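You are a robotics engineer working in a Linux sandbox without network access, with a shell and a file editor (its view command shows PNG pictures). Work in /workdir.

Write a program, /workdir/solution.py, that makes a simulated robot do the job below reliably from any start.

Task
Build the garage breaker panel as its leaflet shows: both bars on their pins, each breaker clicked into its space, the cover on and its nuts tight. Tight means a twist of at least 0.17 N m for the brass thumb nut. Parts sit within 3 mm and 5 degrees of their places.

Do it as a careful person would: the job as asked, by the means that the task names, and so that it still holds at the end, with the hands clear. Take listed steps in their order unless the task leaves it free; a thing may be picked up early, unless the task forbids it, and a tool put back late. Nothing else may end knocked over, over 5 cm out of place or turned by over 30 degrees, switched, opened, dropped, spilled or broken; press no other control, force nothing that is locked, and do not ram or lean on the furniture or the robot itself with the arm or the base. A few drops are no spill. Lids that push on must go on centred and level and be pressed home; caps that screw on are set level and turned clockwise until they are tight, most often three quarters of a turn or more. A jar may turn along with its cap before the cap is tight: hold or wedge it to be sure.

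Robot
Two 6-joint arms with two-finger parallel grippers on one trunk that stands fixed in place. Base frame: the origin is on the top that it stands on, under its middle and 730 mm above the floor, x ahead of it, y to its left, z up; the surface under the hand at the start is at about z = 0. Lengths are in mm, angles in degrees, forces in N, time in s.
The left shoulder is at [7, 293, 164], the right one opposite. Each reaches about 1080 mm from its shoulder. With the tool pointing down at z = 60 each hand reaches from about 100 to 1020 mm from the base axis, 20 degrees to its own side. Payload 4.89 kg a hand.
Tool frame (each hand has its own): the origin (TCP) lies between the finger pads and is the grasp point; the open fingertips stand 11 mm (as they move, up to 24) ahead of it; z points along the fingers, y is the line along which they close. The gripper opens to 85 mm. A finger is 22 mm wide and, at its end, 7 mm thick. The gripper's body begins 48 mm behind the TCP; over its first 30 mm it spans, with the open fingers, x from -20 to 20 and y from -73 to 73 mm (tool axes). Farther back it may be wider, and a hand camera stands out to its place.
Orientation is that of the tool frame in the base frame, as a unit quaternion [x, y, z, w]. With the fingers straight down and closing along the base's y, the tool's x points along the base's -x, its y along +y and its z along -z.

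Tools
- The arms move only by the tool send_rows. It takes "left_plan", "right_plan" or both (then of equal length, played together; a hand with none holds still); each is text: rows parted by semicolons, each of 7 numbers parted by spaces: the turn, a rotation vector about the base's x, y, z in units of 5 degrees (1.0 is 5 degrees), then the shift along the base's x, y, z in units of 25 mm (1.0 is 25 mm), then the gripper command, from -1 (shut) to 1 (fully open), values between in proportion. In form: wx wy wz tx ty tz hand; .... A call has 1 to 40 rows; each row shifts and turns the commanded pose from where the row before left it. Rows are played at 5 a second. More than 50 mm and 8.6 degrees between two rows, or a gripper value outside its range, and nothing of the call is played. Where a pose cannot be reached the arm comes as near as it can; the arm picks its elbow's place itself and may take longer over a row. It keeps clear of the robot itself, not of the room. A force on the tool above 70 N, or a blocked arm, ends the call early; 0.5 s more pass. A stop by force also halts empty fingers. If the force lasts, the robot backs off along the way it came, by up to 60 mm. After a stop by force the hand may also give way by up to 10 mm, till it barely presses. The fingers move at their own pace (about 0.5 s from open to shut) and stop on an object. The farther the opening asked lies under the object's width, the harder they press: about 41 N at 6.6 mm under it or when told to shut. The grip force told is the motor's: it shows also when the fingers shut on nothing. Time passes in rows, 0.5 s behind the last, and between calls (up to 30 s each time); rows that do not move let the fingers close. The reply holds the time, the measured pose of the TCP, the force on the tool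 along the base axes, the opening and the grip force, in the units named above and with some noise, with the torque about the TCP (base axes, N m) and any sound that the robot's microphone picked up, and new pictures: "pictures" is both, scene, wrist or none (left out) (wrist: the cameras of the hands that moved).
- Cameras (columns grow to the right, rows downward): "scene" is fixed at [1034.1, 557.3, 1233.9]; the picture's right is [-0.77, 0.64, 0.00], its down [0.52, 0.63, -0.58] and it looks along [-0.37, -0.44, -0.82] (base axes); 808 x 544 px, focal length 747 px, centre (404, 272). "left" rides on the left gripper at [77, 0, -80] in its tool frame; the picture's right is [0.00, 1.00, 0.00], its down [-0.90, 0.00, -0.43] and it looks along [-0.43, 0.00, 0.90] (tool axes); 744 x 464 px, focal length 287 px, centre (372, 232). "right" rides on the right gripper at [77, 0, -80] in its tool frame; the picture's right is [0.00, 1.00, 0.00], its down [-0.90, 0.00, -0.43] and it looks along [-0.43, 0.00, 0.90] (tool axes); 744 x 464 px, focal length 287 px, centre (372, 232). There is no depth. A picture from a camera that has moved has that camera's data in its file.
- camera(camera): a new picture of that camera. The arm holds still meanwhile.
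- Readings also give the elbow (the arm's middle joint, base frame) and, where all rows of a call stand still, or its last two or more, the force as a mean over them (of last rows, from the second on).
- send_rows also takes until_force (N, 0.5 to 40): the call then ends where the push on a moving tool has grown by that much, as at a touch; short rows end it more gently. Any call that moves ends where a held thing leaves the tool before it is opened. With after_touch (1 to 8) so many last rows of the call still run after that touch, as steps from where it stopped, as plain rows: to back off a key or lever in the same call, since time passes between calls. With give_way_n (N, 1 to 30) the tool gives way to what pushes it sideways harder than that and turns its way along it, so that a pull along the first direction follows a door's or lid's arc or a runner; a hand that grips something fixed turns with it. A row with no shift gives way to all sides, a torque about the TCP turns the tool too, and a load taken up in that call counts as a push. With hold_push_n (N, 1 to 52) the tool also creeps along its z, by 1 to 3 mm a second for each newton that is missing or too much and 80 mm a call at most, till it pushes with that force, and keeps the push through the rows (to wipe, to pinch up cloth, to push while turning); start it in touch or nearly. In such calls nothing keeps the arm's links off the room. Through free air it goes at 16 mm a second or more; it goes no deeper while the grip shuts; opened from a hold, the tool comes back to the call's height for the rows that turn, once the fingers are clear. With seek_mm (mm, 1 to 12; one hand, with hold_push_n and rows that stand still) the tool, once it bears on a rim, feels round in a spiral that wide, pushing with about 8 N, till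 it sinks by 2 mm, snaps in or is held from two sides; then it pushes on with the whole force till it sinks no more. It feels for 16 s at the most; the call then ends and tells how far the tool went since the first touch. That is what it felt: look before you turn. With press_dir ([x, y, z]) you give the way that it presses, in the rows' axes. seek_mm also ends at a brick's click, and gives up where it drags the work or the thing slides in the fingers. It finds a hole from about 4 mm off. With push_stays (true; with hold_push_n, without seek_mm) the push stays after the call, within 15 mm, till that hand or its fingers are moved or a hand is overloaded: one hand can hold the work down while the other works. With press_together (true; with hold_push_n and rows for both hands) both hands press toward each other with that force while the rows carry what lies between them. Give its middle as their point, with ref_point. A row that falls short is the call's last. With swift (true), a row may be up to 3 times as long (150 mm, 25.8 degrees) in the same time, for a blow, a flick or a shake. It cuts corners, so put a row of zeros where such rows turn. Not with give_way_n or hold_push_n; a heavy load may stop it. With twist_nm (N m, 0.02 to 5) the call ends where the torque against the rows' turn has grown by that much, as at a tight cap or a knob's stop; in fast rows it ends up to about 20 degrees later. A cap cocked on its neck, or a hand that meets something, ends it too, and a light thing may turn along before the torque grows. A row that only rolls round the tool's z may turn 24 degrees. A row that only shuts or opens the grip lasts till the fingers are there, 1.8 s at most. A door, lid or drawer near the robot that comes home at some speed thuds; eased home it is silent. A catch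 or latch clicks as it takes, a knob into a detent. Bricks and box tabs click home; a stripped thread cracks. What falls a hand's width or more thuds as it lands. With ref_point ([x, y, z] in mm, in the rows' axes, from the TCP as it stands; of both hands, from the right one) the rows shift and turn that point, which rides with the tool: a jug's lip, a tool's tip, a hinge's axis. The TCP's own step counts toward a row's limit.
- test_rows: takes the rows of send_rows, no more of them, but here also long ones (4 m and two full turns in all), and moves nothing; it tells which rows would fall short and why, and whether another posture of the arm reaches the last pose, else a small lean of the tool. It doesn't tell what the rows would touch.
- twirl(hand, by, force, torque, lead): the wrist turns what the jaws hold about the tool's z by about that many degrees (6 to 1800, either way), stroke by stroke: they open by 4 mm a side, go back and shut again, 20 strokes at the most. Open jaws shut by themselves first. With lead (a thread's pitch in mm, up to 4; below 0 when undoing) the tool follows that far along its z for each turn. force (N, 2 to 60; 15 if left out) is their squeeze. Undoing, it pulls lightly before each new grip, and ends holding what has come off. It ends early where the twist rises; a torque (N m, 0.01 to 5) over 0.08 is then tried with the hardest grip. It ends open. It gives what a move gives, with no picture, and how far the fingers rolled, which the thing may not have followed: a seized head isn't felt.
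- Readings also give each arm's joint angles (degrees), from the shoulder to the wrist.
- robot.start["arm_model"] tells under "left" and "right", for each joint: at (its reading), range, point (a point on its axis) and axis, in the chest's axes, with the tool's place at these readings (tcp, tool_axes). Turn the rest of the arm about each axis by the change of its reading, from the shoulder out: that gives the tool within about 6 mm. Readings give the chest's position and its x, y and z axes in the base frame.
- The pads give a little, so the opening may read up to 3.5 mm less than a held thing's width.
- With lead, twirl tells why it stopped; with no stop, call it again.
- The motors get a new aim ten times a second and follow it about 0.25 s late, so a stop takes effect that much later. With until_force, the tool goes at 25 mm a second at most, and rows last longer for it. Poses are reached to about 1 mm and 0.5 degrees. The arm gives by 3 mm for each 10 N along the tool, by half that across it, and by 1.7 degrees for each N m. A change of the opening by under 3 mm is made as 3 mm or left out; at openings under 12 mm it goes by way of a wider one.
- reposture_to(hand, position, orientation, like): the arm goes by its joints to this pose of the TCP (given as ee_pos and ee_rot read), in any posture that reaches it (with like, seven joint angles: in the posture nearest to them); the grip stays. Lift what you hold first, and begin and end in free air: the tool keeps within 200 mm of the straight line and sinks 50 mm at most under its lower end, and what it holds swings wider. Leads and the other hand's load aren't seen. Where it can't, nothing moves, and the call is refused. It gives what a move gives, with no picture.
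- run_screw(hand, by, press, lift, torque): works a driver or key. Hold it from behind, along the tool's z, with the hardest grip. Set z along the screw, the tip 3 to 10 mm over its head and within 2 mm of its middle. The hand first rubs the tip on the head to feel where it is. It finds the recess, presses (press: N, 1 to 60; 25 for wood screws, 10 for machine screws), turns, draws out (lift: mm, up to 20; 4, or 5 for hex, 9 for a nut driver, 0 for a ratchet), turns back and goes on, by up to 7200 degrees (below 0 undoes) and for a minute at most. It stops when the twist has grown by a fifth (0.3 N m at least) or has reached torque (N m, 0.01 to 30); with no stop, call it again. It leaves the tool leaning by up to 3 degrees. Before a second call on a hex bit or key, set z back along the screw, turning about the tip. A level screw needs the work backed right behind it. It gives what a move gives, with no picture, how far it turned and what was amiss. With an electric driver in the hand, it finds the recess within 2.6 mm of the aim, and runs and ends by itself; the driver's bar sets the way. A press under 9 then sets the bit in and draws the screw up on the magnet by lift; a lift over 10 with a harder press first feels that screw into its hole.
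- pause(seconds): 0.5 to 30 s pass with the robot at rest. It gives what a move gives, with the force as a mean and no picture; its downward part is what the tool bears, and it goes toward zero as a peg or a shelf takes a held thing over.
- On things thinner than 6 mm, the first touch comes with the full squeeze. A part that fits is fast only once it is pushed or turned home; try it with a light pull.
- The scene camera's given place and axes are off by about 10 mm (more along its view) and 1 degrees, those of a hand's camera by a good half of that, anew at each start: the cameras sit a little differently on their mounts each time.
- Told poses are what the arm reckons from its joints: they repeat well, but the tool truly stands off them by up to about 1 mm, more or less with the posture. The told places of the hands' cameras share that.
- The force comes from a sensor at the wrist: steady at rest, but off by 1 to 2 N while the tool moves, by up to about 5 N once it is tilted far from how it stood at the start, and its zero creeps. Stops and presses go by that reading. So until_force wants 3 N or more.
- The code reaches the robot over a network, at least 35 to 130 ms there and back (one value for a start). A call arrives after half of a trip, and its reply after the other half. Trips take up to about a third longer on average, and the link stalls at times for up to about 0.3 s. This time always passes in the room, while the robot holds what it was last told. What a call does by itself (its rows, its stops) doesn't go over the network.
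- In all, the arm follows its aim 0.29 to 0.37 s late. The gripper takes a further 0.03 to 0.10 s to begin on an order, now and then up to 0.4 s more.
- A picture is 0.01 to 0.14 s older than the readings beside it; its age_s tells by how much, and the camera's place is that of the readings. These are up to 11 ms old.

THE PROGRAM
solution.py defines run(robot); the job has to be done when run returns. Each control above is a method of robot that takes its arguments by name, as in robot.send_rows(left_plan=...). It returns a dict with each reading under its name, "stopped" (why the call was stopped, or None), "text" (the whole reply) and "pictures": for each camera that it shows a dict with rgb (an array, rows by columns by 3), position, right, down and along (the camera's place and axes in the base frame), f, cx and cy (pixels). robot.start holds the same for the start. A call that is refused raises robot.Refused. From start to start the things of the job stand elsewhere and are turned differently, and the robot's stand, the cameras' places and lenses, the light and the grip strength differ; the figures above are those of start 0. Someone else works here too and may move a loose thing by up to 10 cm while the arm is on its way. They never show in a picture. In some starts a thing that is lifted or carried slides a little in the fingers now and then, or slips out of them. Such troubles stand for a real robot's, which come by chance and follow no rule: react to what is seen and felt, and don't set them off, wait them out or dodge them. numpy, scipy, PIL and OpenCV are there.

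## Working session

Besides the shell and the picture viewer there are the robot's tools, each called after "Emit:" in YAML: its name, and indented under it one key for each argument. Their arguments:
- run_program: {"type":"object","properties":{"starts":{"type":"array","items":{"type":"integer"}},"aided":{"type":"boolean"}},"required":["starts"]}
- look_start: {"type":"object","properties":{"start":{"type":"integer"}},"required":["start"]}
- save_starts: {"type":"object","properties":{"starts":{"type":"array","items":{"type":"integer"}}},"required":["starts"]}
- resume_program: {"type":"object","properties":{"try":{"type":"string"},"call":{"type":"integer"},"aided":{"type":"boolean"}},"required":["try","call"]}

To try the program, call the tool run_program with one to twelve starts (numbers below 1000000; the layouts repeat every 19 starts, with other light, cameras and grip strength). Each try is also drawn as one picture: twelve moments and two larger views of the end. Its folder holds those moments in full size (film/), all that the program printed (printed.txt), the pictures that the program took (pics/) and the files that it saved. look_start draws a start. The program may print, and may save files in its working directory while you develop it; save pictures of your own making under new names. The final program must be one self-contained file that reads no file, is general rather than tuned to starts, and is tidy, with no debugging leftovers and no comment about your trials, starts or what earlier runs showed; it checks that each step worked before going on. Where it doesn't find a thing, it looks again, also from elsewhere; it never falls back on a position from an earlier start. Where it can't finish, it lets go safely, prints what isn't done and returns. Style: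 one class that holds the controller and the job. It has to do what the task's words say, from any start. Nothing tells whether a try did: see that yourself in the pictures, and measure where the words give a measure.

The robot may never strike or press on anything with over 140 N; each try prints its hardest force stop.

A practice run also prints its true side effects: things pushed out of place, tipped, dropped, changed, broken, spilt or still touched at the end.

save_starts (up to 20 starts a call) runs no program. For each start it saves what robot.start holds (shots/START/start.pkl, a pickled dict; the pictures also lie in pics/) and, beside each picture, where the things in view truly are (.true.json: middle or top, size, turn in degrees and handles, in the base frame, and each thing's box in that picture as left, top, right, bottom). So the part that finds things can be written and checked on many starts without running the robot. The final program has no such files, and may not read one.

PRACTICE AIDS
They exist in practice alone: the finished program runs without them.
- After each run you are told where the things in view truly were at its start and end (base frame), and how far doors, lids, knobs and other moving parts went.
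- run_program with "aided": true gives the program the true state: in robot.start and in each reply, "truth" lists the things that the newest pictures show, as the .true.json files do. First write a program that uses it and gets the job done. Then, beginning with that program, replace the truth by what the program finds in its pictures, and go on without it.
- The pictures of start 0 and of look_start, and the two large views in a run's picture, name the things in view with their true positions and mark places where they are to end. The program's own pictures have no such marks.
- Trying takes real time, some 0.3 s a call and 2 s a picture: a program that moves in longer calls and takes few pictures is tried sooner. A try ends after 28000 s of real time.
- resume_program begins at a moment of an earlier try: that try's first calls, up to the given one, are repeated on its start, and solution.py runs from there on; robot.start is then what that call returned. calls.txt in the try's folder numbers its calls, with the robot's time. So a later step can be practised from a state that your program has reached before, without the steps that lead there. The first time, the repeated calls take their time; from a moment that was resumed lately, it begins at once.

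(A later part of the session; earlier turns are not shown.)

```bash
cd /workdir && cat src/50_grasps.py && sed -n 1,330p src/60_job.py
```

```text
# ---------------------------------------------------------------- the leaflet, and ways to hold the parts

ROW = ("white", "blue", "red", "blue", "yellow", "green", "red", "blue", "red", "blue")


def leaflet_steps():
    """Each part with its pose in the panel, in the leaflet's order. The panel's label faces -y."""
    steps, slot = [(metal, shift(0, y, BAR_SEAT)) for metal, y in BARS.items()], 0
    for colour in ROW:
        steps.append((colour, shift((slot + POLES[colour] / 2 - 6) * PITCH, 0, SEAT)))
        slot += POLES[colour]
    return steps + [("cover", shift(z=RIM))] + [("nut", shift(x, y, NUT_SEAT)) for x, y in STUDS]


STEPS = leaflet_steps()
STEEPEST = 65


def like_turns(kind):
    """The turns about its upright axis that leave a part the same."""
    return [turn(Z, yaw) for yaw in range(0, 360, 360 if kind in POLES else 15 if kind == "nut" else 180)]


def misfit(kind, place, seat):
    """How far a part is from a seat, in mm and degrees."""
    if kind == "nut":
        return distance(place, seat)[0], np.degrees(np.arccos(min(1, place[:3, 2] @ seat[:3, 2])))
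    return min((distance(place, seat @ like) for like in like_turns(kind)), key=lambda d: d[1])


def grasp_of(tool, width, cost=0.0):
    """A grasp: the tool's pose in the part's frame, the part's width, and the opening to come with."""
    tips = moved(tool, [(x, y * (width / 2 + 7), fingertip(width + 1)) for x in (-11, 11) for y in (-1, 1)])
    return SimpleNamespace(tool=tool, width=width, cost=cost, tips=tips,
                           opening=min(OPEN, width + (14 if width < 5 else 11)))


def flips(kind):
    """The hand may come either way round, which for a round part is one of its like turns."""
    return [turn(Z, flip) for flip in ((0,) if kind == "nut" else (0, 180))]


@functools.cache
def final_grasps(kind):
    """The grasps from above with which a part can be set into the panel."""
    if kind in POLES:
        tips, width = [((2.5 if POLES[kind] == 1 else 0, 0, 42.6), 0)], 44
    elif kind in BARS:
        tips, width = [((0, 0, 2.5), 0), ((0, 0, 5), 1)], 12
    elif kind == "cover":
        tips, width = [((0, 45, 3), 0)], 4
    else:
        tips, width = [((x, 0, z), (z - 4) / 3 + abs(x) / 2) for z in (4, 6.5, 8.5) for x in (0, -2.5, 2.5)], 24.5
    return [grasp_of(pose(tip) @ DOWN @ flip @ shift(z=-fingertip(width)), width, cost)
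            for tip, cost in tips for flip in flips(kind)]


def handles(kind):
    """Pairs of faces to grip: a frame between them with y across, half sizes along x and z, width, cost."""
    if kind in POLES:
        half = SHAPES[kind].boxes[0, 3]
        return [(shift(z=21), (half, 21), 74, 0), (shift(z=50), (half - 0.5, 8), 44, 0),
                (shift(z=21) @ turn(Z, 90), (37, 21), 2 * half, 0), (shift(0, 8, 29) @ turn(X, 90), (half, 14), 58, 0)]
    if kind in BARS:
        return [(shift(z=6), (55, 6), 12, 0), (shift(z=6.5) @ turn(X, 90), (55, 6), 13, 0)]
    if kind == "nut":
        return [(shift(z=9), (0.5, 5), 24.5, 0), (shift(z=7) @ turn(X, 90), (6, 6), 14, 2)]
    return [(shift(0, 45, 10.6), (30, 9.4), 4, 0)]


@functools.cache
def all_grasps(kind):
    """Grasps from every side whose pads cover enough of a handle and whose hand is clear of the part."""
    grasps, boxes = [], SHAPES[kind].boxes
    middle = np.average(boxes[:, :3], axis=0, weights=boxes[:, 3:6].prod(1))
    for (centre, (half_x, half_z), width, extra), angle in itertools.product(handles(kind), range(0, 360, 15)):
        way, hand = turn(Y, angle), gripper_boxes(width + 1.5)
        face = lattice(-half_x, half_x, 0, 0, -half_z, half_z, counts=(23, 1, 13))
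        local, pad = face @ way[:3, :3], min(22, 2 * max(half_x, half_z)) * min(22, 2 * min(half_x, half_z))
        wide, deep = abs(local[:, 0]).max(), abs(local[:, 2]).max()
        margin = 1.5 if half_x < 1 else 0
        for side in [s for s in (0, -2.5, 2.5, -5, 5, -7.5, 7.5, -20, 20, -45, 45) if abs(s) < max(wide, 8)]:
            for depth in np.arange(deep + (3.5 if margin else -2.5), -deep, -max(1 if margin else 2, deep / 5)):
                touched = (abs(local[:, 0] - side) < 11 - margin) & (abs(local[:, 2] - depth + 18) < 18 - margin)
                covered = min(1.0, touched.mean() * 4 * half_x * half_z / pad)
                if covered < (0.25 if kind == "nut" else 0.4):
                    continue
                lever = np.linalg.norm(moved(centre, face[touched].mean(0)) - middle)
                cost = extra + 3 * (1 - covered) + lever / 15 + 0.6 * (angle % 90 > 0) + abs(side) / (6 if margin else 30)
                for flip in flips(kind):
                    tool = centre @ way @ shift(side, 0, depth - fingertip(width)) @ flip
                    if gap(placed(tool, hand), boxes, 2) > 0.5 - margin:
                        grasps.append(grasp_of(tool, width, cost))
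    return grasps


@functools.cache
def sweep(width, opening, back):
    """The room that a gripper takes as it comes in along its z from so far back, and shuts."""
    stages = [placed(shift(z=-z), gripper_boxes(opening)) for z in np.arange(0, back + 1, 25)]
    return np.concatenate([gripper_boxes(width + 1)[:6], *stages])


def can_pass(grasp, final, margin=3.0):
    """Whether one hand can take a part by the final grasp while the other holds it."""
    if grasp.tool[:3, 2] @ final.tool[:3, 2] > 0.3:
        return False
    return gap(*(placed(g.tool, sweep(g.width, g.opening, 50)) for g in (grasp, final)), 5) > margin


def rests(kind, grasp):
    """The ways in which a part that is held so can be stood on a level top, the most upright first."""
    turns = [np.eye(4)]
    if kind in POLES:
        turns += [turn(Y, 90), turn(Y, -90)]
    elif kind in BARS:
        turns += [turn(X, 90), turn(X, -90), turn(X, 180)]
    elif kind == "nut":
        across = grasp.tool[:3, 1] if abs(grasp.tool[2, 1]) < 0.7 else cross(grasp.tool[:3, 2], Z)
        level = turn(Z, np.degrees(np.arctan2(across[0], across[1])))
        turns += [turn(Y, 90) @ level, turn(Y, -90) @ level, turn(X, 180)]
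    found, hand = [], corners(sweep(grasp.width, grasp.opening, 0))
    for rest in (t @ pose(-SHAPES[kind].boxes[0, :3]) for t in turns):
        upward = (rest @ grasp.tool)[2]
        if upward[2] < -np.cos(np.radians(STEEPEST)) and abs(upward[1]) < 0.3:
            low, hand_low = lowest(kind, rest), (hand @ upward[:3]).min() + upward[3]
            if hand_low > low + 0.3:
                found.append(shift(z=max(-low, 1.5 - hand_low)) @ rest)
    return found


def quarter_turns(place):
    """By how many quarter turns a part is off upright; one that merely leans counts a half."""
    lean = np.degrees(np.arccos(np.clip(place[2, 2], -1, 1)))
    return 0.5 if 12 < lean < 45 else round(lean / 90)


@functools.cache
def passing_grasps(kind):
    """The grasps from which the other hand can take a breaker over."""
    return [g for g in all_grasps(kind) if kind in POLES and any(can_pass(g, final) for final in final_grasps(kind))]


@functools.cache
def standing_grasps(kind, turns):
    """The grasps with which a part can be left so many quarter turns off upright."""
    return [g for g in all_grasps(kind) + final_grasps(kind) if turns in map(quarter_turns, rests(kind, g))]


def onward_grasps(kind, turns):
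    """The grasps that bring a part, off upright by so many quarter turns, nearer to its seat."""
    if turns == 0:
        return final_grasps(kind)
    if kind in POLES and turns <= 1:
        return passing_grasps(kind)
    return standing_grasps(kind, int(turns - 0.5))


def settled(kind, place, ground):
    """A fitted pose, made level if it nearly is, and set on the ground if it nearly touches it."""
    axis = place[:3, abs(place[2, :3]).argmax()]
    error = np.degrees(np.cross(axis * np.sign(axis[2]), Z))
    if np.linalg.norm(error) < (8 if kind == "nut" else 2.5):
        place = turned_about(place, moved(place, SHAPES[kind].boxes[0, :3]), error, 1)
    apart = gap(solid(kind, place), ground)
    return shift(z=-apart) @ place if abs(apart) < 2.5 else place


# ---------------------------------------------------------------- the job

PARK = {"left": shift(450, 410, 380) @ DOWN, "right": shift(450, -410, 380) @ DOWN}
SURVEY = ((430, 300, 0, 10), (560, 250, 0, 10), (520, 290, -80, 0), (570, 30, 0, 15), (530, 40, 80, 5), (380, 60, 0, 5))
TABLE = box(-300, 1500, -1200, 1200, -200, 0)[None]
# Furniture beyond the board's ends is kept clear of, and more so on the leaflet's side (+y).
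BEYOND = np.array([box(end * near, end * 1200, front, 900, 0, top) for end in (-1, 1)
                   for near, front, top in ((535, -150, 155), (740, -150, 200), (585, 170, 275))])
STANDOFF, HOVER, THREAD, TWIST, LEAFLET_SLIDE = 80.0, 95.0, 6.0, 0.27, 36.0
LEAST_RATING, SURE_RATING = 0.13, 0.22
# How much wider than a part the fingers open in the panel; from what height it is felt into its seat, and to what.
RELEASE = {"silver": 4.5, "copper": 4.5, "cover": 9}
ENTRY = {"silver": (15, 3), "copper": (15, 3), "cover": (21, 3), "nut": (19, THREAD + 3)}
NUDGES = [(0, 0)] + [tuple(p) for radius in (1.2, 2.4) for p in circle(radius, count=6)]


def beneath(place):
    """The column of air under a pose."""
    return placed(shift(*place[:2, 3]), box(-40, 40, -40, 40, 200, place[2, 3])[None])


def plan_of(cost, part, hand, grasp, final=None, meeting=None, spot=None):
    """A part is taken by a hand, and then set in, passed to the other hand at a meeting, or left on a spot."""
    return SimpleNamespace(cost=cost, part=part, hand=hand, grasp=grasp, final=final, meeting=meeting, spot=spot)


class PanelJob:
    """Finds the parts, plans how to hold each, and builds them into the panel."""

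    def __init__(self, robot):
        self.robot, self.reading = robot, robot.start
        self.troubles = (RuntimeError, robot.Refused)
        chest = np.array(robot.start["chest position"])
        self.arms = {hand: (chest + robot.start["arm_model"][hand]["point"][0], side)
                     for hand, side in zip(HANDS, (-1, 1))}
        self.parked = {hand: np.r_[arm_forward(*arm, arm_inverse(*arm, PARK[hand]))[1],
                                   placed(PARK[hand], sweep(OPEN, OPEN, 0)), beneath(PARK[hand])] for hand, arm in self.arms.items()}
        self.opening = dict.fromkeys(HANDS, OPEN)
        self.held = dict.fromkeys(HANDS)
        self.mounts = dict.fromkeys(HANDS, np.eye(4))
        self.random = np.random.default_rng(0)
        self.board = self.panel = self.bare_wood = None
        self.leaflet = self.leaflet_home = None
        self.ground = TABLE
        self.loose, self.fitted = [], []
        self.assembly = joined([(SHAPES["panel"], np.eye(4))])
        self.setbacks, self.snapped = 0, False

    # ------------------------------------------------------------ what is where

    def tool(self, hand):
        return pose(self.reading[f"{hand}_ee_pos"], Rotation.from_quat(self.reading[f"{hand}_ee_rot"]).as_matrix())

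    def joints(self, hand):
        return np.delete(self.reading[f"{hand}_joint angles"], 2)

    def width(self, hand):
        return float(np.clip(self.reading[f"{hand}_grip_width"], 0, OPEN))

    def hand_boxes(self, hand):
        """The gripper and what it holds, in the tool's frame."""
        part = self.held[hand]
        if part:
            return np.concatenate([gripper_boxes(part.width), solid(part.kind, part.grip)])
        return np.concatenate([gripper_boxes(self.width(hand)), gripper_boxes(self.opening[hand])])

    def arm_boxes(self, hand):
        links = arm_forward(*self.arms[hand], self.joints(hand))[1]
        return np.concatenate([links, placed(self.tool(hand), self.hand_boxes(hand))])

    def parts_boxes(self, *without):
        return np.concatenate([NO_BOXES] + [solid(p.kind, p.place) for p in self.loose
                                            if all(p is not other for other in without)])

    def things(self, *without):
        """All that stands on the ground, as boxes."""
        fixed = ((self.leaflet, SHAPES["leaflet"].boxes), (self.board, BEYOND), (self.panel, self.assembly.boxes))
        return np.concatenate([placed(*entry) for entry in fixed if entry[0] is not None] + [self.parts_boxes(*without)])

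    def scenery(self, *without):
        return np.concatenate([self.ground, self.things(*without)])

    def forget(self, part):
        self.loose = [p for p in self.loose if p is not part]

    # ------------------------------------------------------------ moving

    def note(self, reply):
        """Takes in a reply and gives the reason for its stop, if any. Notices what has left the fingers."""
        self.reading = reply
        self.snapped |= "heard: snap" in reply["text"]
        for hand, part in self.held.items():
            if part and not self.holds(hand, part.width):
                self.held[hand] = None
                raise RuntimeError(f"the {part.kind} part slipped out of the {hand} hand")
        return reply["stopped"]

    def holds(self, hand, width):
        return max(1.5, width - 4.5) < self.width(hand) < width + 3

    def send(self, hand, path, still=0, **options):
        """Plays a list of poses from where the tool is, then rows at rest."""
        poses = [self.tool(hand), *path]
        rows = [np.r_[rotation / 5, way / 25] for way, rotation in map(difference, poses, poses[1:])]
        rows = [" ".join(f"{value:.4f}" for value in (*row, 2 * self.opening[hand] / OPEN - 1))
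                for row in rows + [np.zeros(6)] * still]
        for first in range(0, len(rows), 40):
            stop = self.note(self.robot.send_rows(**{f"{hand}_plan": ";".join(rows[first:first + 40])}, **options))
            if stop:
                return stop
        return None

    def grip(self, hand, opening):
        self.opening[hand] = float(np.clip(opening, 0, OPEN))
        self.send(hand, [], still=2)

    def move(self, hand, *goals, step=30.0, still=1, **options):
        """Goes straight from pose to pose. Tells whether something stopped it."""
        path = [p for start, goal in zip((self.tool(hand), *goals), goals) for p in line(start, goal, step)]
        return bool(self.send(hand, path, still, **options))

    def reach(self, hand, tool, obstacles):
        """The joint angles for a tool pose at which the arm is clear of the obstacles, its hand and the other arm."""
        joints = arm_inverse(*self.arms[hand], tool)
        if joints is not None:
            links, gripper = arm_forward(*self.arms[hand], joints)[1], placed(tool, sweep(OPEN, OPEN, 0))
            if (arm_gap(links, obstacles, 6) > max(0, 4 - self.setbacks) and gap(gripper, links[:3], 16) > 15
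                    and gap(np.r_[links, gripper], self.parked[OTHER[hand]], 26) > 25):
                return joints
        return None

    def detours(self, hand, start, goal):
        """Lists of postures to pass through on a way: none, raised ones, then any between here and home."""
        yield []
        for rise in (40, 90, 160):
            first, last = (arm_inverse(*self.arms[hand], shift(z=rise) @ end) for end in (start, goal))
            yield from (vias for vias in ([first], [last], [first, last]) if all(v is not None for v in vias))
        ends = [arm_inverse(*self.arms[hand], end) for end in (start, goal, PARK[hand])]
        ends = np.array([end for end in ends if end is not None])
        for count in np.repeat((1, 2), 150):
            shares = self.random.dirichlet(np.ones(len(ends)), (count, 6))
            vias = (shares * ends.T).sum(-1) + self.random.normal(0, 12, (count, 6))
            yield list(np.clip(vias, JOINT_LOW, JOINT_HIGH))

    def route(self, hand, goal):
        """Poses along a way by the joints that keeps clear of everything and does not dip."""
        arm, own, start = self.arms[hand], self.hand_boxes(hand), self.tool(hand)
        ends = [self.joints(hand), arm_inverse(*arm, goal)]
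        if ends[1] is None:
            raise RuntimeError(f"the {hand} hand cannot reach that far")
        obstacles = np.concatenate([self.things(), self.arm_boxes(OTHER[hand])])

        def clearances(joints):
            tool, links = arm_forward(*arm, joints)
            boxes = placed(tool, own)
            return np.array([gap(boxes, obstacles, 25), arm_gap(links, obstacles, 9), gap(boxes, links[:3], 20),
                             min(corners(boxes)[..., 2].min(), 275 if self.board is None else 100)])

        least = np.minimum(*map(clearances, ends)) - (2, 1, 2, 8)
        step = 30.0 if self.held[hand] else 47.0
        for vias in self.detours(hand, start, goal):
            postures = [ends[0], *vias, ends[1]]
            fine = np.concatenate([np.linspace(a, b, 2 + int(abs(b - a).max()))[1:]
                                   for a, b in zip(postures, postures[1:])])
            if all((clearances(joints) >= least).all() for joints in self.random.permutation(fine[::2])):
                path, tools = [start], [arm_forward(*arm, joints)[0] for joints in fine[:-1]] + [goal]
                for tool, following in zip(tools, tools[1:]):
                    if (np.array(distance(path[-1], following)) > (step, 8.3)).any():
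                        path += line(path[-1], tool)
                return path[1:] + line(path[-1], goal)
        raise RuntimeError(f"no clear way for the {hand} hand")

    def travel(self, hand, goal, opening=None):
        if opening is not None:
            self.opening[hand] = opening
        stop = self.send(hand, self.route(hand, goal), still=2)
        if stop or (np.array(distance(self.tool(hand), goal)) > (8, 3)).any():
            raise RuntimeError(f"the {hand} hand did not arrive: {stop}")

    def park(self, hand):
        if distance(self.tool(hand), PARK[hand])[0] > 20:
            self.travel(hand, PARK[hand])

    def back_off(self, hand):
        self.move(hand, self.tool(hand) @ shift(z=-STANDOFF), still=2)

    # ------------------------------------------------------------ looking

    def view_of(self, hand, picture):
        boxes = [placed(self.tool(h), gripper_boxes(self.width(h))) for h in HANDS] + [self.arm_boxes(OTHER[hand])[:6]]
        return take_view(picture, hand, np.concatenate(boxes), self.mounts[hand])

    def look(self, hand):
        return self.view_of(hand, self.robot.camera(camera=hand)["pictures"][hand])

    def survey(self, spread):
        """Pictures of the whole bench from both hands; spread scatters the places they are taken from."""
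        views = []
        for hand, sign in zip(HANDS, (1, -1)):
            self.park(OTHER[hand])
            for entry in SURVEY:
                x, y, yaw, tilt = entry + spread * self.random.uniform(-1, 1, 4) * (60, 60, 30, 8)
                goal = shift(x, sign * y, 310 - 30 * spread) @ turn(Z, sign * yaw) @ turn(Y, tilt) @ DOWN
                clear = gap(placed(goal, gripper_boxes(OPEN)), self.things()) > 25
                if clear and self.reach(hand, goal, self.things()) is not None:
                    self.travel(hand, goal, OPEN)
                    views.append(self.look(hand))
            self.park(hand)
        return views

    def get_bearings(self):
        """Calibrates the cameras and finds the board, the leaflet and the parts."""
        views = [self.view_of(hand, self.robot.start["pictures"][hand]) for hand in HANDS]
        for hand in sorted(HANDS, key=lambda h: -abs(self.tool(h)[1, 3])):
            self.move(hand, shift(z=PARK[hand][2, 3] - self.tool(hand)[2, 3]) @ self.tool(hand))
            self.park(hand)
        for spread in (0, 0.3, 0.3):
            views += self.survey(spread)
            self.mounts = calibrate(views)
            for view in views:
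                mount_view(view, self.mounts[view.hand])
            board, quality = find_board(views)
            leaflet, leaflet_quality = find_leaflet(views, board)
            if min(quality, leaflet_quality / 2) > 0.15:
                break
        else:
            raise RuntimeError("the board and the leaflet were not found")
        self.board = board @ turn(Z, 180 * (moved(inverse(board), leaflet[:3, 3])[1] < 0))
        self.leaflet_home = leaflet
        self.ground = np.concatenate([TABLE, solid("board", board)])
        self.take_stock(views)
        for part in self.loose:
            if part.kind in (*BARS, "cover") and part.place[2, 3] > BOARD + 4:
                length, breadth = (35, 16) if part.kind in BARS else (110, 70)
                blocks = box(-length, length, -breadth, breadth, BOARD - part.place[2, 3], 0)
                self.ground = np.concatenate([self.ground, placed(part.place, blocks[None])])

    def review(self, views, parts):
        """Refits those of the parts that the views show, and forgets any that is no longer there."""
        for part in parts:
            others, near = self.scenery(part), showing(views, part.place[:3, 3])
            if sum(len(visible_edges(SHAPES[part.kind], part.place, view, others)[0]) for view in near) >= 45:
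                freedom = 5 if len(near) > 1 and part.kind in POLES else 0.2
                place, rating = rated(part.kind, part.place, near, others, sigma=(8, 8, freedom, freedom, freedom, 8))
                if rating < LEAST_RATING:
                    self.forget(part)
                else:
                    part.place = settled(part.kind, place, self.ground)

    def close_looks(self, point):
        """Pictures of a point from close above it, from up to three sides."""
        views, things = [], self.things()
        for hand, yaw in itertools.product(sorted(HANDS, key=lambda h: self.arms[h][1] * point[1]), (-70, 70, 0, 160)):
            goal = shift(*point[:2], 135) @ turn(Z, yaw) @ DOWN
            clear = gap(placed(goal, gripper_boxes(OPEN)), things) > 20
            if len(views) < 3 and clear and self.reach(hand, goal, things) is not None:
                self.park(OTHER[hand])
                self.travel(hand, goal, OPEN)
                views.append(self.look(hand))
        return views

    def inspect(self, kind, point):
        """Looks closely for a part of this kind round a point, and adds it to the known ones."""
        views = self.close_looks(point)
        if len(views) > 1:
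            place, rating = best((place, rating) for place, rating in find_parts(kind, 1, views, self.scenery(), self.board)
                                 if np.linalg.norm(solid(kind, place)[0, :3] - point) < 60)
            if rating > LEAST_RATING:
                self.loose.append(SimpleNamespace(kind=kind, place=settled(kind, place, self.ground)))

    def missing(self, kind):
        return sum(k == kind for k, _ in STEPS[len(self.fitted):]) - sum(part.kind == kind for part in self.loose)

    def take_stock(self, views):
        """Finds the leaflet and the panel, checks the known parts, and searches for those that are missing."""
        leaflet, leaflet_quality = find_leaflet(views, self.board)
        panel, quality = find_panel(self.assembly, views)
        if leaflet_quality < 0.3 or quality < 0.2:
            raise RuntimeError("the leaflet or the panel was not found")
        self.leaflet, self.panel = leaflet, panel
        self.review(views, self.loose)
        self.bare_wood, doubtful = paint_map(views, "wood", BOARD / 2, 5.0), []
        for kind in ("cover", *POLES, *BARS, "nut"):
            count = self.missing(kind)
            found = find_parts(kind, count, views, self.scenery(), self.board)[:count + 2] if count else []
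            for place, rating in found:
                if rating > SURE_RATING and self.missing(kind):
                    self.loose.append(SimpleNamespace(kind=kind, place=place))
                elif rating > 0.02:
                    doubtful.append((kind, solid(kind, place)[0, :3]))
        self.review(views, self.loose)
        for kind, point in doubtful:
            if self.missing(kind):
                self.inspect(kind, point)

    def gauge(self, hand, view):
        """Measures how the held part sits in the fingers; it may have slid or swung between the pads."""
        part, tool = self.held[hand], self.tool(hand)
        slides = [shift(x, 0, z) for x, z in ((0, 0), (0, 6), (0, 12), (6, 0), (-6, 0))] + [turn(Y, 14), turn(Y, -14)]
        place, rating = best(rated(part.kind, tool @ slide @ part.grip, [view], NO_BOXES, reaches=(10, 8, 5, 4, 3, 2),
                                   sigma=(5, 0.3, 5, 0.1, 3, 0.1), axes=tool[:3, :3]) for slide in slides)
        if rating < LEAST_RATING:
            raise RuntimeError(f"the {part.kind} part is not seen in the {hand} hand")
        if part.kind in POLES:
            place = right_way_round(part.kind, place, [view], NO_BOXES, 0.2)
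        part.grip = inverse(tool) @ place

    def sight(self, hand, view, seat):
        """Where a seat in the panel lies as this view shows it, so that the arm's own error drops out."""
        part = self.held[hand]
        others = np.concatenate([self.parts_boxes(), solid(part.kind, self.tool(hand) @ part.grip) if part else NO_BOXES])
        panel, quality = fit(self.assembly, self.panel, [view], others, (6, 5, 4, 3, 2, 2), (3, 3, 0.1, 0.03, 0.03, 2))
        if quality < 0.15 or distance(panel, self.panel)[0] > 6:
            raise RuntimeError("the panel is not where it was")
        if abs(seat[2, 3] - NUT_SEAT) < 0.1 and part:
            stud, quality = fit(SHAPES["stud"], panel @ seat, [view], others, (4, 3, 2, 2), (1, 1) + (0.01,) * 4)
            if quality > 0.3:
                return stud
        return panel @ seat

    # ------------------------------------------------------------ planning

    def picks(self, kind, place, grasps, things, enough=16):
        """Costs, hands and grasps with which a part at this pose can be taken, the easiest first.

        After setbacks the costs are shaken up, so that another way is tried.
        """
        found, likes = [], np.array(like_turns(kind))
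```

```bash
cd /workdir && sed -n 330,780p src/60_job.py
```

```text
        found, likes = [], np.array(like_turns(kind))
        tools = (place @ likes)[:, None] @ np.reshape([g.tool for g in grasps], (-1, 4, 4))
        tips = np.reshape([g.tips for g in grasps], (-1, 4, 3))
        grounded = inside(np.array([moved(place @ like, tips) for like in likes]), self.ground, 1.4).any(-1)
        tilts = np.degrees(np.arccos(np.clip(-tools[..., 2, 2], -1, 1)))
        costs = tilts / 25 + [g.cost for g in grasps] + self.random.uniform(0, max(0, self.setbacks - 1), tilts.shape)
        for i, k in sorted(zip(*np.nonzero((tilts <= STEEPEST) & ~grounded)), key=costs.__getitem__):
            grasp = grasp_of(likes[i] @ grasps[k].tool, grasps[k].width)
            for extra, grasp.opening in ((0, grasp.opening), (1, grasp.width + 6)):
                boxes = placed(tools[i, k], sweep(grasp.width, grasp.opening, STANDOFF))
                room = gap(boxes, things, 8) if gap(boxes, self.ground, 2) > 1.4 else 0
                if room > 1.4:
                    strains = ((hand, self.strain(hand, tools[i, k], things)) for hand in HANDS)
                    found += [(costs[i, k] + extra + (8 - room) / 3 + strain, hand, grasp)
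                              for hand, strain in strains if strain is not None]
                    break
            if len(found) >= enough:
                break
        return sorted(found, key=lambda f: f[0])

    def strain(self, hand, tool, things, roll_cost=0.002):
        """The cost of the posture for a tool pose; None if the arm cannot get there from behind and from above."""
        ways = (tool @ shift(z=-STANDOFF), shift(z=HOVER) @ tool, tool @ shift(z=-STANDOFF / 2))
        joints = self.reach(hand, tool, things)
        if joints is None or any(self.reach(hand, way, things) is None for way in ways):
            return None
        return abs(joints[[0, 1, 5]]) @ (0.01, 0.01, roll_cost)

    def pinned(self, part, *without):
        """Whether another part lies in the way of lifting this one."""
        others = self.parts_boxes(part, *without)
        return any(gap(solid(part.kind, shift(z=rise) @ part.place), others, 1) < -2.5 for rise in (8, 20, 40))

    def seating(self, hand, kind, seat, grasp):
        """The cost and the turn of a seat at which a hand can leave a part that it holds so; None if there is none."""
        things, options = self.things(), []
        boxes = sweep(grasp.width, grasp.width + RELEASE.get(kind, 10), STANDOFF)
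        for like in like_turns(kind):
            tool = self.panel @ seat @ like @ grasp.tool
            strain = self.strain(hand, tool, things, 0.02 if kind == "nut" else 0.002)
            if strain is not None and gap(placed(tool, boxes), things, 1) > -0.8:
                options.append((strain, seat @ like))
        return min(options, key=lambda o: o[0], default=None)

    def meeting(self, giver, grasp, final):
        """A pose in the air at which one hand can pass a part to the other, or None."""
        taker, things = OTHER[giver], self.things()
        first, second = grasp.tool[:3, 2], final.tool[:3, 2]
        local = frame((0, 0, 35), first + second, first - second)
        away = np.sign(self.board[0, 3] - self.panel[0, 3] + 1e-3)
        for rise, roll, yaw, ahead, aside in itertools.product((170, 230), (0, 25, -25, 50, -50), (0, 25, -25),
                                                               (170 * away, 110 * away, 0), (0, -70, 70)):
            middle = shift(self.panel[0, 3] + ahead, aside, rise) @ turn(Z, yaw) @ turn(Y, roll)
            place = middle @ frame((0, 0, 0), -Z, self.arms[giver][1] * Y) @ inverse(local)
            bodies = []
            for hand, g in ((giver, grasp), (taker, final)):
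                tool = place @ g.tool
                joints, behind = (self.reach(hand, t, things) for t in (tool, tool @ shift(z=-STANDOFF)))
                boxes = placed(tool, sweep(g.width, g.opening, STANDOFF))
                if joints is None or behind is None or gap(boxes, things) < 30:
                    break
                bodies.append((arm_forward(*self.arms[hand], joints)[1], boxes))
            else:
                if min(gap(bodies[0][0], np.concatenate(bodies[1])), gap(bodies[1][0], bodies[0][1])) > 40:
                    return place
        return None

    def free_spots(self, kind, origin, things):
        """Level places on bare wood with room round them for a part, near and roomy ones first."""
        radius, spots = np.linalg.norm(corners(SHAPES[kind].boxes)[..., :2], axis=-1).max() + 12, []
        for point in lattice(-480, 480, -300, 300, 0, 0, counts=(33, 21, 1)):
            beyond = (abs(point[:2]) - SHAPES["board"].boxes[0, 3:5]).max()
            if -radius + 10 < beyond < radius + 5:
                continue
            spot = shift(*moved(self.board, point)[:2], BOARD if beyond < 0 else 0)
            row, column = ((spot[:2, 3] - BENCH_LOW) / 5).astype(int)
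            wood = self.bare_wood[max(0, row - 9):row + 10, max(0, column - 9):column + 10]
            column_box = placed(spot, box(-radius, radius, -radius, radius, 1, 70)[None])
            room = min(gap(column_box, things, 40), gap(column_box, self.ground[2:], 40) + 15)
            if room > 8 and wood.size == 19 * 19 and (beyond < 0 or wood.mean() > 0.7):
                awkward = np.maximum(abs(spot[:2, 3] - (520, 0)) - (130, 330), 0).sum() / 30
                spots.append((distance(spot, origin)[0] / 250 - room / 15 + (beyond > 0) + awkward, spot))
        return [spot for _, spot in sorted(spots, key=lambda s: s[0])]

    def goes_on(self, kind, place, things):
        """Whether a part at this pose can be taken on its way into the panel."""
        return bool(self.picks(kind, place, onward_grasps(kind, quarter_turns(place)), things, enough=1))

    def free_place(self, hand, kind, grasp, rest, origin, must_go_on=True, keep_free=NO_BOXES):
        """A pose on a free spot at which a hand can leave a part that it holds so; None if there is none."""
        things, fingers, tries = self.things(), sweep(grasp.width, grasp.width + 11, STANDOFF), 0
        for spot, yaw in itertools.product(self.free_spots(kind, origin, np.r_[things, keep_free])[:40], YAWS[::3]):
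            place = spot @ yaw @ rest
            boxes = placed(place @ grasp.tool, fingers)
            if (gap(boxes, things, 6) > 5 and gap(boxes, self.ground, 2) > 1.4
                    and self.strain(hand, place @ grasp.tool, things) is not None):
                if not must_go_on or self.goes_on(kind, place, things):
                    return place
                tries += 1
                if tries > 20:
                    break
        return None

    def straight_in(self, part, seat):
        if quarter_turns(part.place) == 0:
            for cost, hand, grasp in self.picks(part.kind, part.place, final_grasps(part.kind), self.things(part)):
                seating = self.seating(hand, part.kind, seat, grasp)
                if seating:
                    return plan_of(cost + seating[0], part, hand, grasp)
        return None

    def handed_over(self, part, seat):
        for cost, hand, grasp in self.picks(part.kind, part.place, passing_grasps(part.kind), self.things(part)):
            for final in final_grasps(part.kind):
                if can_pass(grasp, final) and self.seating(OTHER[hand], part.kind, seat, final):
                    meeting = self.meeting(hand, grasp, final)
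                    if meeting is not None:
                        return plan_of(cost, part, hand, grasp, final=final, meeting=meeting)
        return None

    def moved_aside(self, part, keep_free=NO_BOXES):
        """A plan to take a part and leave it on a free spot, more upright if that can be done."""
        now = int(quarter_turns(part.place) + 0.5)
        for turns in range(min(1, now) if part.kind in POLES else 0, now + 1):
            picks = self.picks(part.kind, part.place, standing_grasps(part.kind, turns), self.things(part))
            options = [(cost + 2 * (1 + (rest @ grasp.tool)[2, 2]), hand, grasp, rest) for cost, hand, grasp in picks
                       for rest in rests(part.kind, grasp) if quarter_turns(rest) == turns]
            for cost, hand, grasp, rest in sorted(options, key=lambda o: o[0])[:8]:
                spot = self.free_place(hand, part.kind, grasp, rest, part.place, keep_free=keep_free)
                if spot is not None:
                    return plan_of(cost + 5 * turns, part, hand, grasp, spot=spot)
        return None

    def cleared(self, part):
        """A plan to move a neighbour that is in a part's way, best one whose going alone frees it."""
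        def apart(other):
            return gap(solid(part.kind, part.place), solid(other.kind, other.place), 80)

        def frees(*others):
            grasps = standing_grasps(part.kind, int(quarter_turns(part.place) + 0.5))
            return not self.pinned(part, *others) and bool(
                self.picks(part.kind, part.place, grasps, self.things(part, *others), enough=1))

        near = [p for p in self.loose if p is not part and p.kind != "cover" and apart(p) < 80]
        if not near or not frees(*near):
            return None
        around = placed(pose(solid(part.kind, part.place)[0, :3]), box(-110, 110, -110, 110, -50, 50)[None])
        plans = (self.moved_aside(other, around) for other in sorted(near, key=lambda p: apart(p) - 80 * frees(p))
                 if not self.pinned(other))
        return next(filter(None, plans), None)

    def plan(self, kind, seat):
        """The next thing to do toward filling a seat; None if no part can be taken."""
        parts = [p for p in self.loose if p.kind == kind]
        if not parts:
            raise RuntimeError(f"no {kind} part is in sight")
        free = [p for p in parts if self.sits_in(p, seat)] or [p for p in parts if not self.pinned(p)]
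        for way, candidates in ((lambda p: self.straight_in(p, seat), free), (lambda p: self.handed_over(p, seat), free),
                                (self.moved_aside, free), (self.cleared, parts)):
            plans = list(filter(None, map(way, candidates)))
            if plans:
                return min(plans, key=lambda plan: plan.cost)
        return None

    def sits_in(self, part, seat):
        """Whether a part is already in a seat, if not yet clicked or screwed home."""
        way, angle = misfit(part.kind, part.place, self.panel @ seat)
        return way < (9 if part.kind == "nut" else 3) and angle < 6

    # ------------------------------------------------------------ handling

    def take(self, hand, part, place, grasp):
        """Comes in from the stand-off and grips a part that is at this pose."""
        goal = place @ grasp.tool
        lined_up = goal @ shift(z=(inverse(goal) @ self.tool(hand))[2, 3] + 10)
        if self.move(hand, lined_up, goal, step=10.0, until_force=7) and distance(self.tool(hand), goal)[0] > 2:
            raise RuntimeError(f"the fingers met something on the way to the {part.kind} part")
        self.grip(hand, 0)
        if not self.holds(hand, grasp.width):
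            self.grip(hand, grasp.opening)
            raise RuntimeError(f"the fingers did not close on the {part.kind} part")
        off = (inverse(self.tool(hand)) @ goal)[:3, 3]
        self.held[OTHER[hand]], self.held[hand] = None, part
        part.width, part.grip = grasp.width, shift(off[0], 0, off[2]) @ inverse(grasp.tool)

    def pick(self, plan):
        """Looks at the part from close by and grips it. Gives False if what it sees calls for a new plan."""
        part, hand, grasp, before = plan.part, plan.hand, plan.grasp, plan.part.place
        self.park(OTHER[hand])
        self.travel(hand, before @ grasp.tool @ shift(z=-STANDOFF), grasp.opening)
        view, count = self.look(hand), len(self.loose)
        self.review([view], [p for p in self.loose if distance(p.place, before)[0] < 150])
        if len(self.loose) < count:
            raise RuntimeError("a part is not where it was")
        if part.kind in POLES:
            part.place = right_way_round(part.kind, part.place, [view], self.scenery(part), 0.3)
        fingers = placed(part.place @ grasp.tool, sweep(grasp.width, grasp.opening, STANDOFF))
        if (np.array(distance(part.place, before)) > (10, 20)).any() or gap(fingers, self.scenery(part)) < 0.3:
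            return False
        self.take(hand, part, part.place, grasp)
        self.forget(part)
        return True

    def lift(self, hand):
        part, start = self.held[hand], self.tool(hand)
        if self.move(hand, shift(z=15) @ start, step=5.0, still=0, until_force=18):
            raise RuntimeError(f"the {part.kind} part is held fast")
        rise = max(20, HOVER + BOARD - lowest(part.kind, start @ part.grip))
        self.move(hand, shift(z=rise) @ start, step=20.0)

    def release(self, hand, extra):
        part, self.held[hand] = self.held[hand], None
        part.place = self.tool(hand) @ part.grip
        self.grip(hand, part.width + extra)
        return part

    def hand_over(self, giver, final, meeting):
        taker, part = OTHER[giver], self.held[giver]
        self.travel(giver, meeting @ inverse(part.grip))
        self.travel(taker, meeting @ final.tool @ shift(z=-60), final.opening)
        self.gauge(giver, self.look(taker))
        place, width = self.tool(giver) @ part.grip, part.width
        final = min(final_grasps(part.kind), key=lambda g: distance(place @ g.tool, self.tool(taker))[1])
        if not can_pass(grasp_of(inverse(part.grip), width), final, 0):
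            raise RuntimeError(f"the {part.kind} part has slid too far to be passed on")
        self.take(taker, part, place, final)
        self.grip(giver, width + 11)
        self.back_off(giver)
        self.park(giver)

    def set_down(self, hand, place):
        part = self.held[hand]
        self.travel(hand, shift(z=HOVER - 10) @ place @ inverse(part.grip))
        try:
            self.gauge(hand, self.look(hand))
        except RuntimeError as trouble:
            print(trouble)
        goal = place @ inverse(part.grip)
        if not self.move(hand, shift(z=HOVER - 20) @ goal, shift(z=6) @ goal, step=10.0, still=0, until_force=6):
            self.move(hand, shift(z=-4) @ goal, step=1.0, until_force=4)
        self.release(hand, 11)
        self.back_off(hand)
        self.inspect(part.kind, solid(part.kind, part.place)[0, :3])

    def lower(self, hand, seat):
        """Brings the held part over its seat and lets it down into it. Gives the seat's pose as seen."""
        part = self.held[hand]
        seating = self.seating(hand, part.kind, seat, grasp_of(inverse(part.grip), part.width))
        if not seating:
            raise RuntimeError(f"the {part.kind} part cannot be set in as it is held")
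        seat, hover = seating[1], HOVER - seat[2, 3]
        self.travel(hand, self.panel @ shift(z=hover) @ seat @ inverse(part.grip))
        for nudges in (NUDGES[:7], NUDGES):
            view = self.look(hand)
            self.gauge(hand, view)
            place = self.sight(hand, view, seat)
            if not self.seating(hand, part.kind, seat, grasp_of(inverse(part.grip), part.width)):
                raise RuntimeError(f"the {part.kind} part has slid too far to be set in")
            if self.feel_in(hand, place, hover, nudges):
                return place
        raise RuntimeError(f"the {part.kind} part does not go into its seat")

    def feel_in(self, hand, place, hover, nudges):
        """Lets the held part down at each nudge in turn till it sinks into its seat; else rises again."""
        part = self.held[hand]
        entry, slack = ENTRY.get(part.kind, (14, 4))
        aside, force = (1.3, 12) if part.kind in POLES else (0, 6)

        def tool_at(x, y, z):
            return place @ shift(x, y, z) @ inverse(part.grip)

        if not self.move(hand, tool_at(aside, 0, hover - 5), tool_at(aside, 0, entry), step=10.0, until_force=9):
            for x, y in nudges:
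                self.move(hand, tool_at(x + aside / 3, y, entry), tool_at(x + aside / 3, y, -4), step=2.0,
                          until_force=force)
                height = (inverse(place) @ self.tool(hand) @ part.grip)[2, 3]
                if height < slack:
                    return True
                self.move(hand, shift(z=entry - height) @ self.tool(hand), step=10.0)
        height = (inverse(place) @ self.tool(hand) @ part.grip)[2, 3]
        self.move(hand, shift(z=hover - height) @ self.tool(hand), step=10.0, still=2)
        return False

    def click(self, hand):
        """Presses the held breaker down till it snaps. Tells whether it did."""
        for options in ({"until_force": 40}, {"until_force": 40}):
            if not self.snapped:
                self.move(hand, shift(z=-28) @ self.tool(hand), step=2.0, **options)
        return self.snapped

    def tighten(self, hand, place):
        """Screws down the nut that sits on its stud between the open fingers."""
        def upright(height):
            return frame(place[:3, 3] + (height + fingertip(24.5)) * Z, -Z, heading)

        heading, height = self.tool(hand)[:3, 1], THREAD + 4
        for _ in range(6):
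            self.move(hand, upright(height))
            stop = self.note(self.robot.twirl(hand=hand, by=840, force=25, torque=TWIST, lead=1))
            if stop:
                if "torque asked" not in stop:
                    raise RuntimeError(f"the nut was not tightened: {stop}")
                return
            height = max(3.5, self.tool(hand)[2, 3] - fingertip(24.5) - place[2, 3])
        raise RuntimeError("the nut does not get tight")

    def confirm(self, hand, part, seat):
        """Looks whether a part sits in its seat, and if so counts it to the panel."""
        self.back_off(hand)
        view = self.look(hand)
        place = self.sight(hand, view, seat)
        found, rating = rated(part.kind, place, [view], self.things(part), reaches=(6, 5, 4, 3, 2),
                              sigma=(2, 2, 2, 0.5, 0.5, 1))
        way, angle = misfit(part.kind, found, place)
        if rating < LEAST_RATING or way > 3 or angle > 4:
            raise RuntimeError(f"the {part.kind} part is not seen in its seat")
        self.forget(part)
        self.fitted.append((SHAPES[part.kind], seat))
        self.assembly = joined([(SHAPES["panel"], np.eye(4))] + self.fitted)

    def slide_leaflet(self, length):
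        """Pushes the leaflet along its bottom edge with the back of a shut finger."""
        way, things, options = np.sign(length), self.things(), []
        for hand, yaw in itertools.product(HANDS, (90, -90)):
            start = self.leaflet @ shift(-245 * way, 58, 119) @ turn(X, 30) @ turn(Z, yaw) @ DOWN
            end = shift(*self.leaflet[:3, 0] * (length + 20 * way)) @ start
            fingers, strain = placed(start, gripper_boxes(0)), self.strain(hand, start, things)
            if strain is not None and gap(fingers, things) > 10 and self.reach(hand, end, self.parts_boxes()) is not None:
                options.append((strain, hand, start, end))
        if not options:
            raise RuntimeError("the leaflet is in the way and cannot be reached")
        _, hand, start, end = min(options, key=lambda o: o[0])
        self.park(OTHER[hand])
        self.grip(hand, 0)
        self.travel(hand, start)
        self.move(hand, end, step=4.0, until_force=15)
        self.move(hand, start, step=15.0)
        self.leaflet = self.leaflet @ shift(length)
        self.park(hand)
        self.take_stock(self.survey(0))

    def make_room(self, kind, seat):
        """Slides the leaflet a little to one side of its place, if an arm then gets past it to a part."""
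        here = self.leaflet
        for side in (-1, 1):
            length = (inverse(here) @ self.leaflet_home)[0, 3] + side * LEAFLET_SLIDE
            self.leaflet = here @ shift(length)
            helps = abs(length) > 8 and self.plan(kind, seat)
            self.leaflet = here
            if helps:
                return self.slide_leaflet(length)
        raise RuntimeError(f"no {kind} part can be taken")

    def advance(self, kind, seat):
        """Plans and makes one move toward filling a seat. Tells whether it is filled."""
        plan = self.plan(kind, seat)
        if not plan:
            self.make_room(kind, seat)
            return False
        part, hand = plan.part, plan.hand
        if not self.pick(plan):
            return False
        place, was_in = self.panel @ seat, self.sits_in(part, seat)
        self.snapped = False
        if not was_in:
            self.lift(hand)
            if plan.spot is not None:
                self.set_down(hand, plan.spot)
                return False
            if plan.final:
                self.hand_over(hand, plan.final, plan.meeting)
                hand = OTHER[hand]
            self.snapped = False
            place = self.lower(hand, seat)
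        if kind in POLES and not self.click(hand) and not was_in:
            raise RuntimeError(f"the {kind} breaker did not click")
        self.release(hand, RELEASE.get(kind, 10))
        part.place = self.panel @ seat
        self.loose.append(part)
        if kind == "nut":
            self.tighten(hand, place)
        self.confirm(hand, part, seat)
        return True

    # ------------------------------------------------------------ the whole job

    def put_away(self, hand):
        """Leaves the held part on a free spot."""
        part = self.held[hand]
        if lowest(part.kind, self.tool(hand) @ part.grip) < HOVER:
            self.lift(hand)
        grasp = grasp_of(inverse(part.grip), part.width)
        places = (self.free_place(hand, part.kind, grasp, rest, self.tool(hand), must_go_on=False)
                  for rest in rests(part.kind, grasp))
        self.set_down(hand, next((place for place in places if place is not None), part.place))

    def let_go(self):
        """Empties both hands as gently as can be, and parks them."""
        for hand in sorted(HANDS, key=lambda h: bool(self.held[h])):
            if self.held[hand]:
                try:
                    self.put_away(hand)
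                except self.troubles as trouble:
                    print(trouble)
            if self.held[hand]:
                self.move(hand, shift(z=-self.tool(hand)[2, 3]) @ self.tool(hand), step=5.0, until_force=6)
                self.release(hand, 8)
            obstacles = np.concatenate([self.scenery(), self.arm_boxes(OTHER[hand])])
            if gap(placed(self.tool(hand), self.hand_boxes(hand)), obstacles) < 30:
                self.back_off(hand)
            self.park(hand)

    def install(self, kind, seat):
        self.setbacks, upset = 0, False
        for _ in range(20):
            try:
                if upset:
                    self.let_go()
                    self.take_stock(self.survey(min(1, (self.setbacks - 1) / 2)))
                    upset = False
                if self.advance(kind, seat):
                    return
            except self.troubles as trouble:
                self.setbacks, upset = self.setbacks + 1, True
                print(f"Setback: {trouble}.")
                if self.setbacks > 7:
                    break
        raise RuntimeError(f"the {kind} part could not be built in")

    def build(self):
        try:
            self.get_bearings()
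            while len(self.fitted) < len(STEPS):
                self.install(*STEPS[len(self.fitted)])
            print("The panel is built.")
        except self.troubles as trouble:
            print(f"Stopped: {trouble}. Not done:", ", ".join(kind for kind, _ in STEPS[len(self.fitted):]))
        try:
            self.let_go()
        except self.troubles as trouble:
            print(f"The hands are not parked: {trouble}.")


def run(robot):
    PanelJob(robot).build()
```

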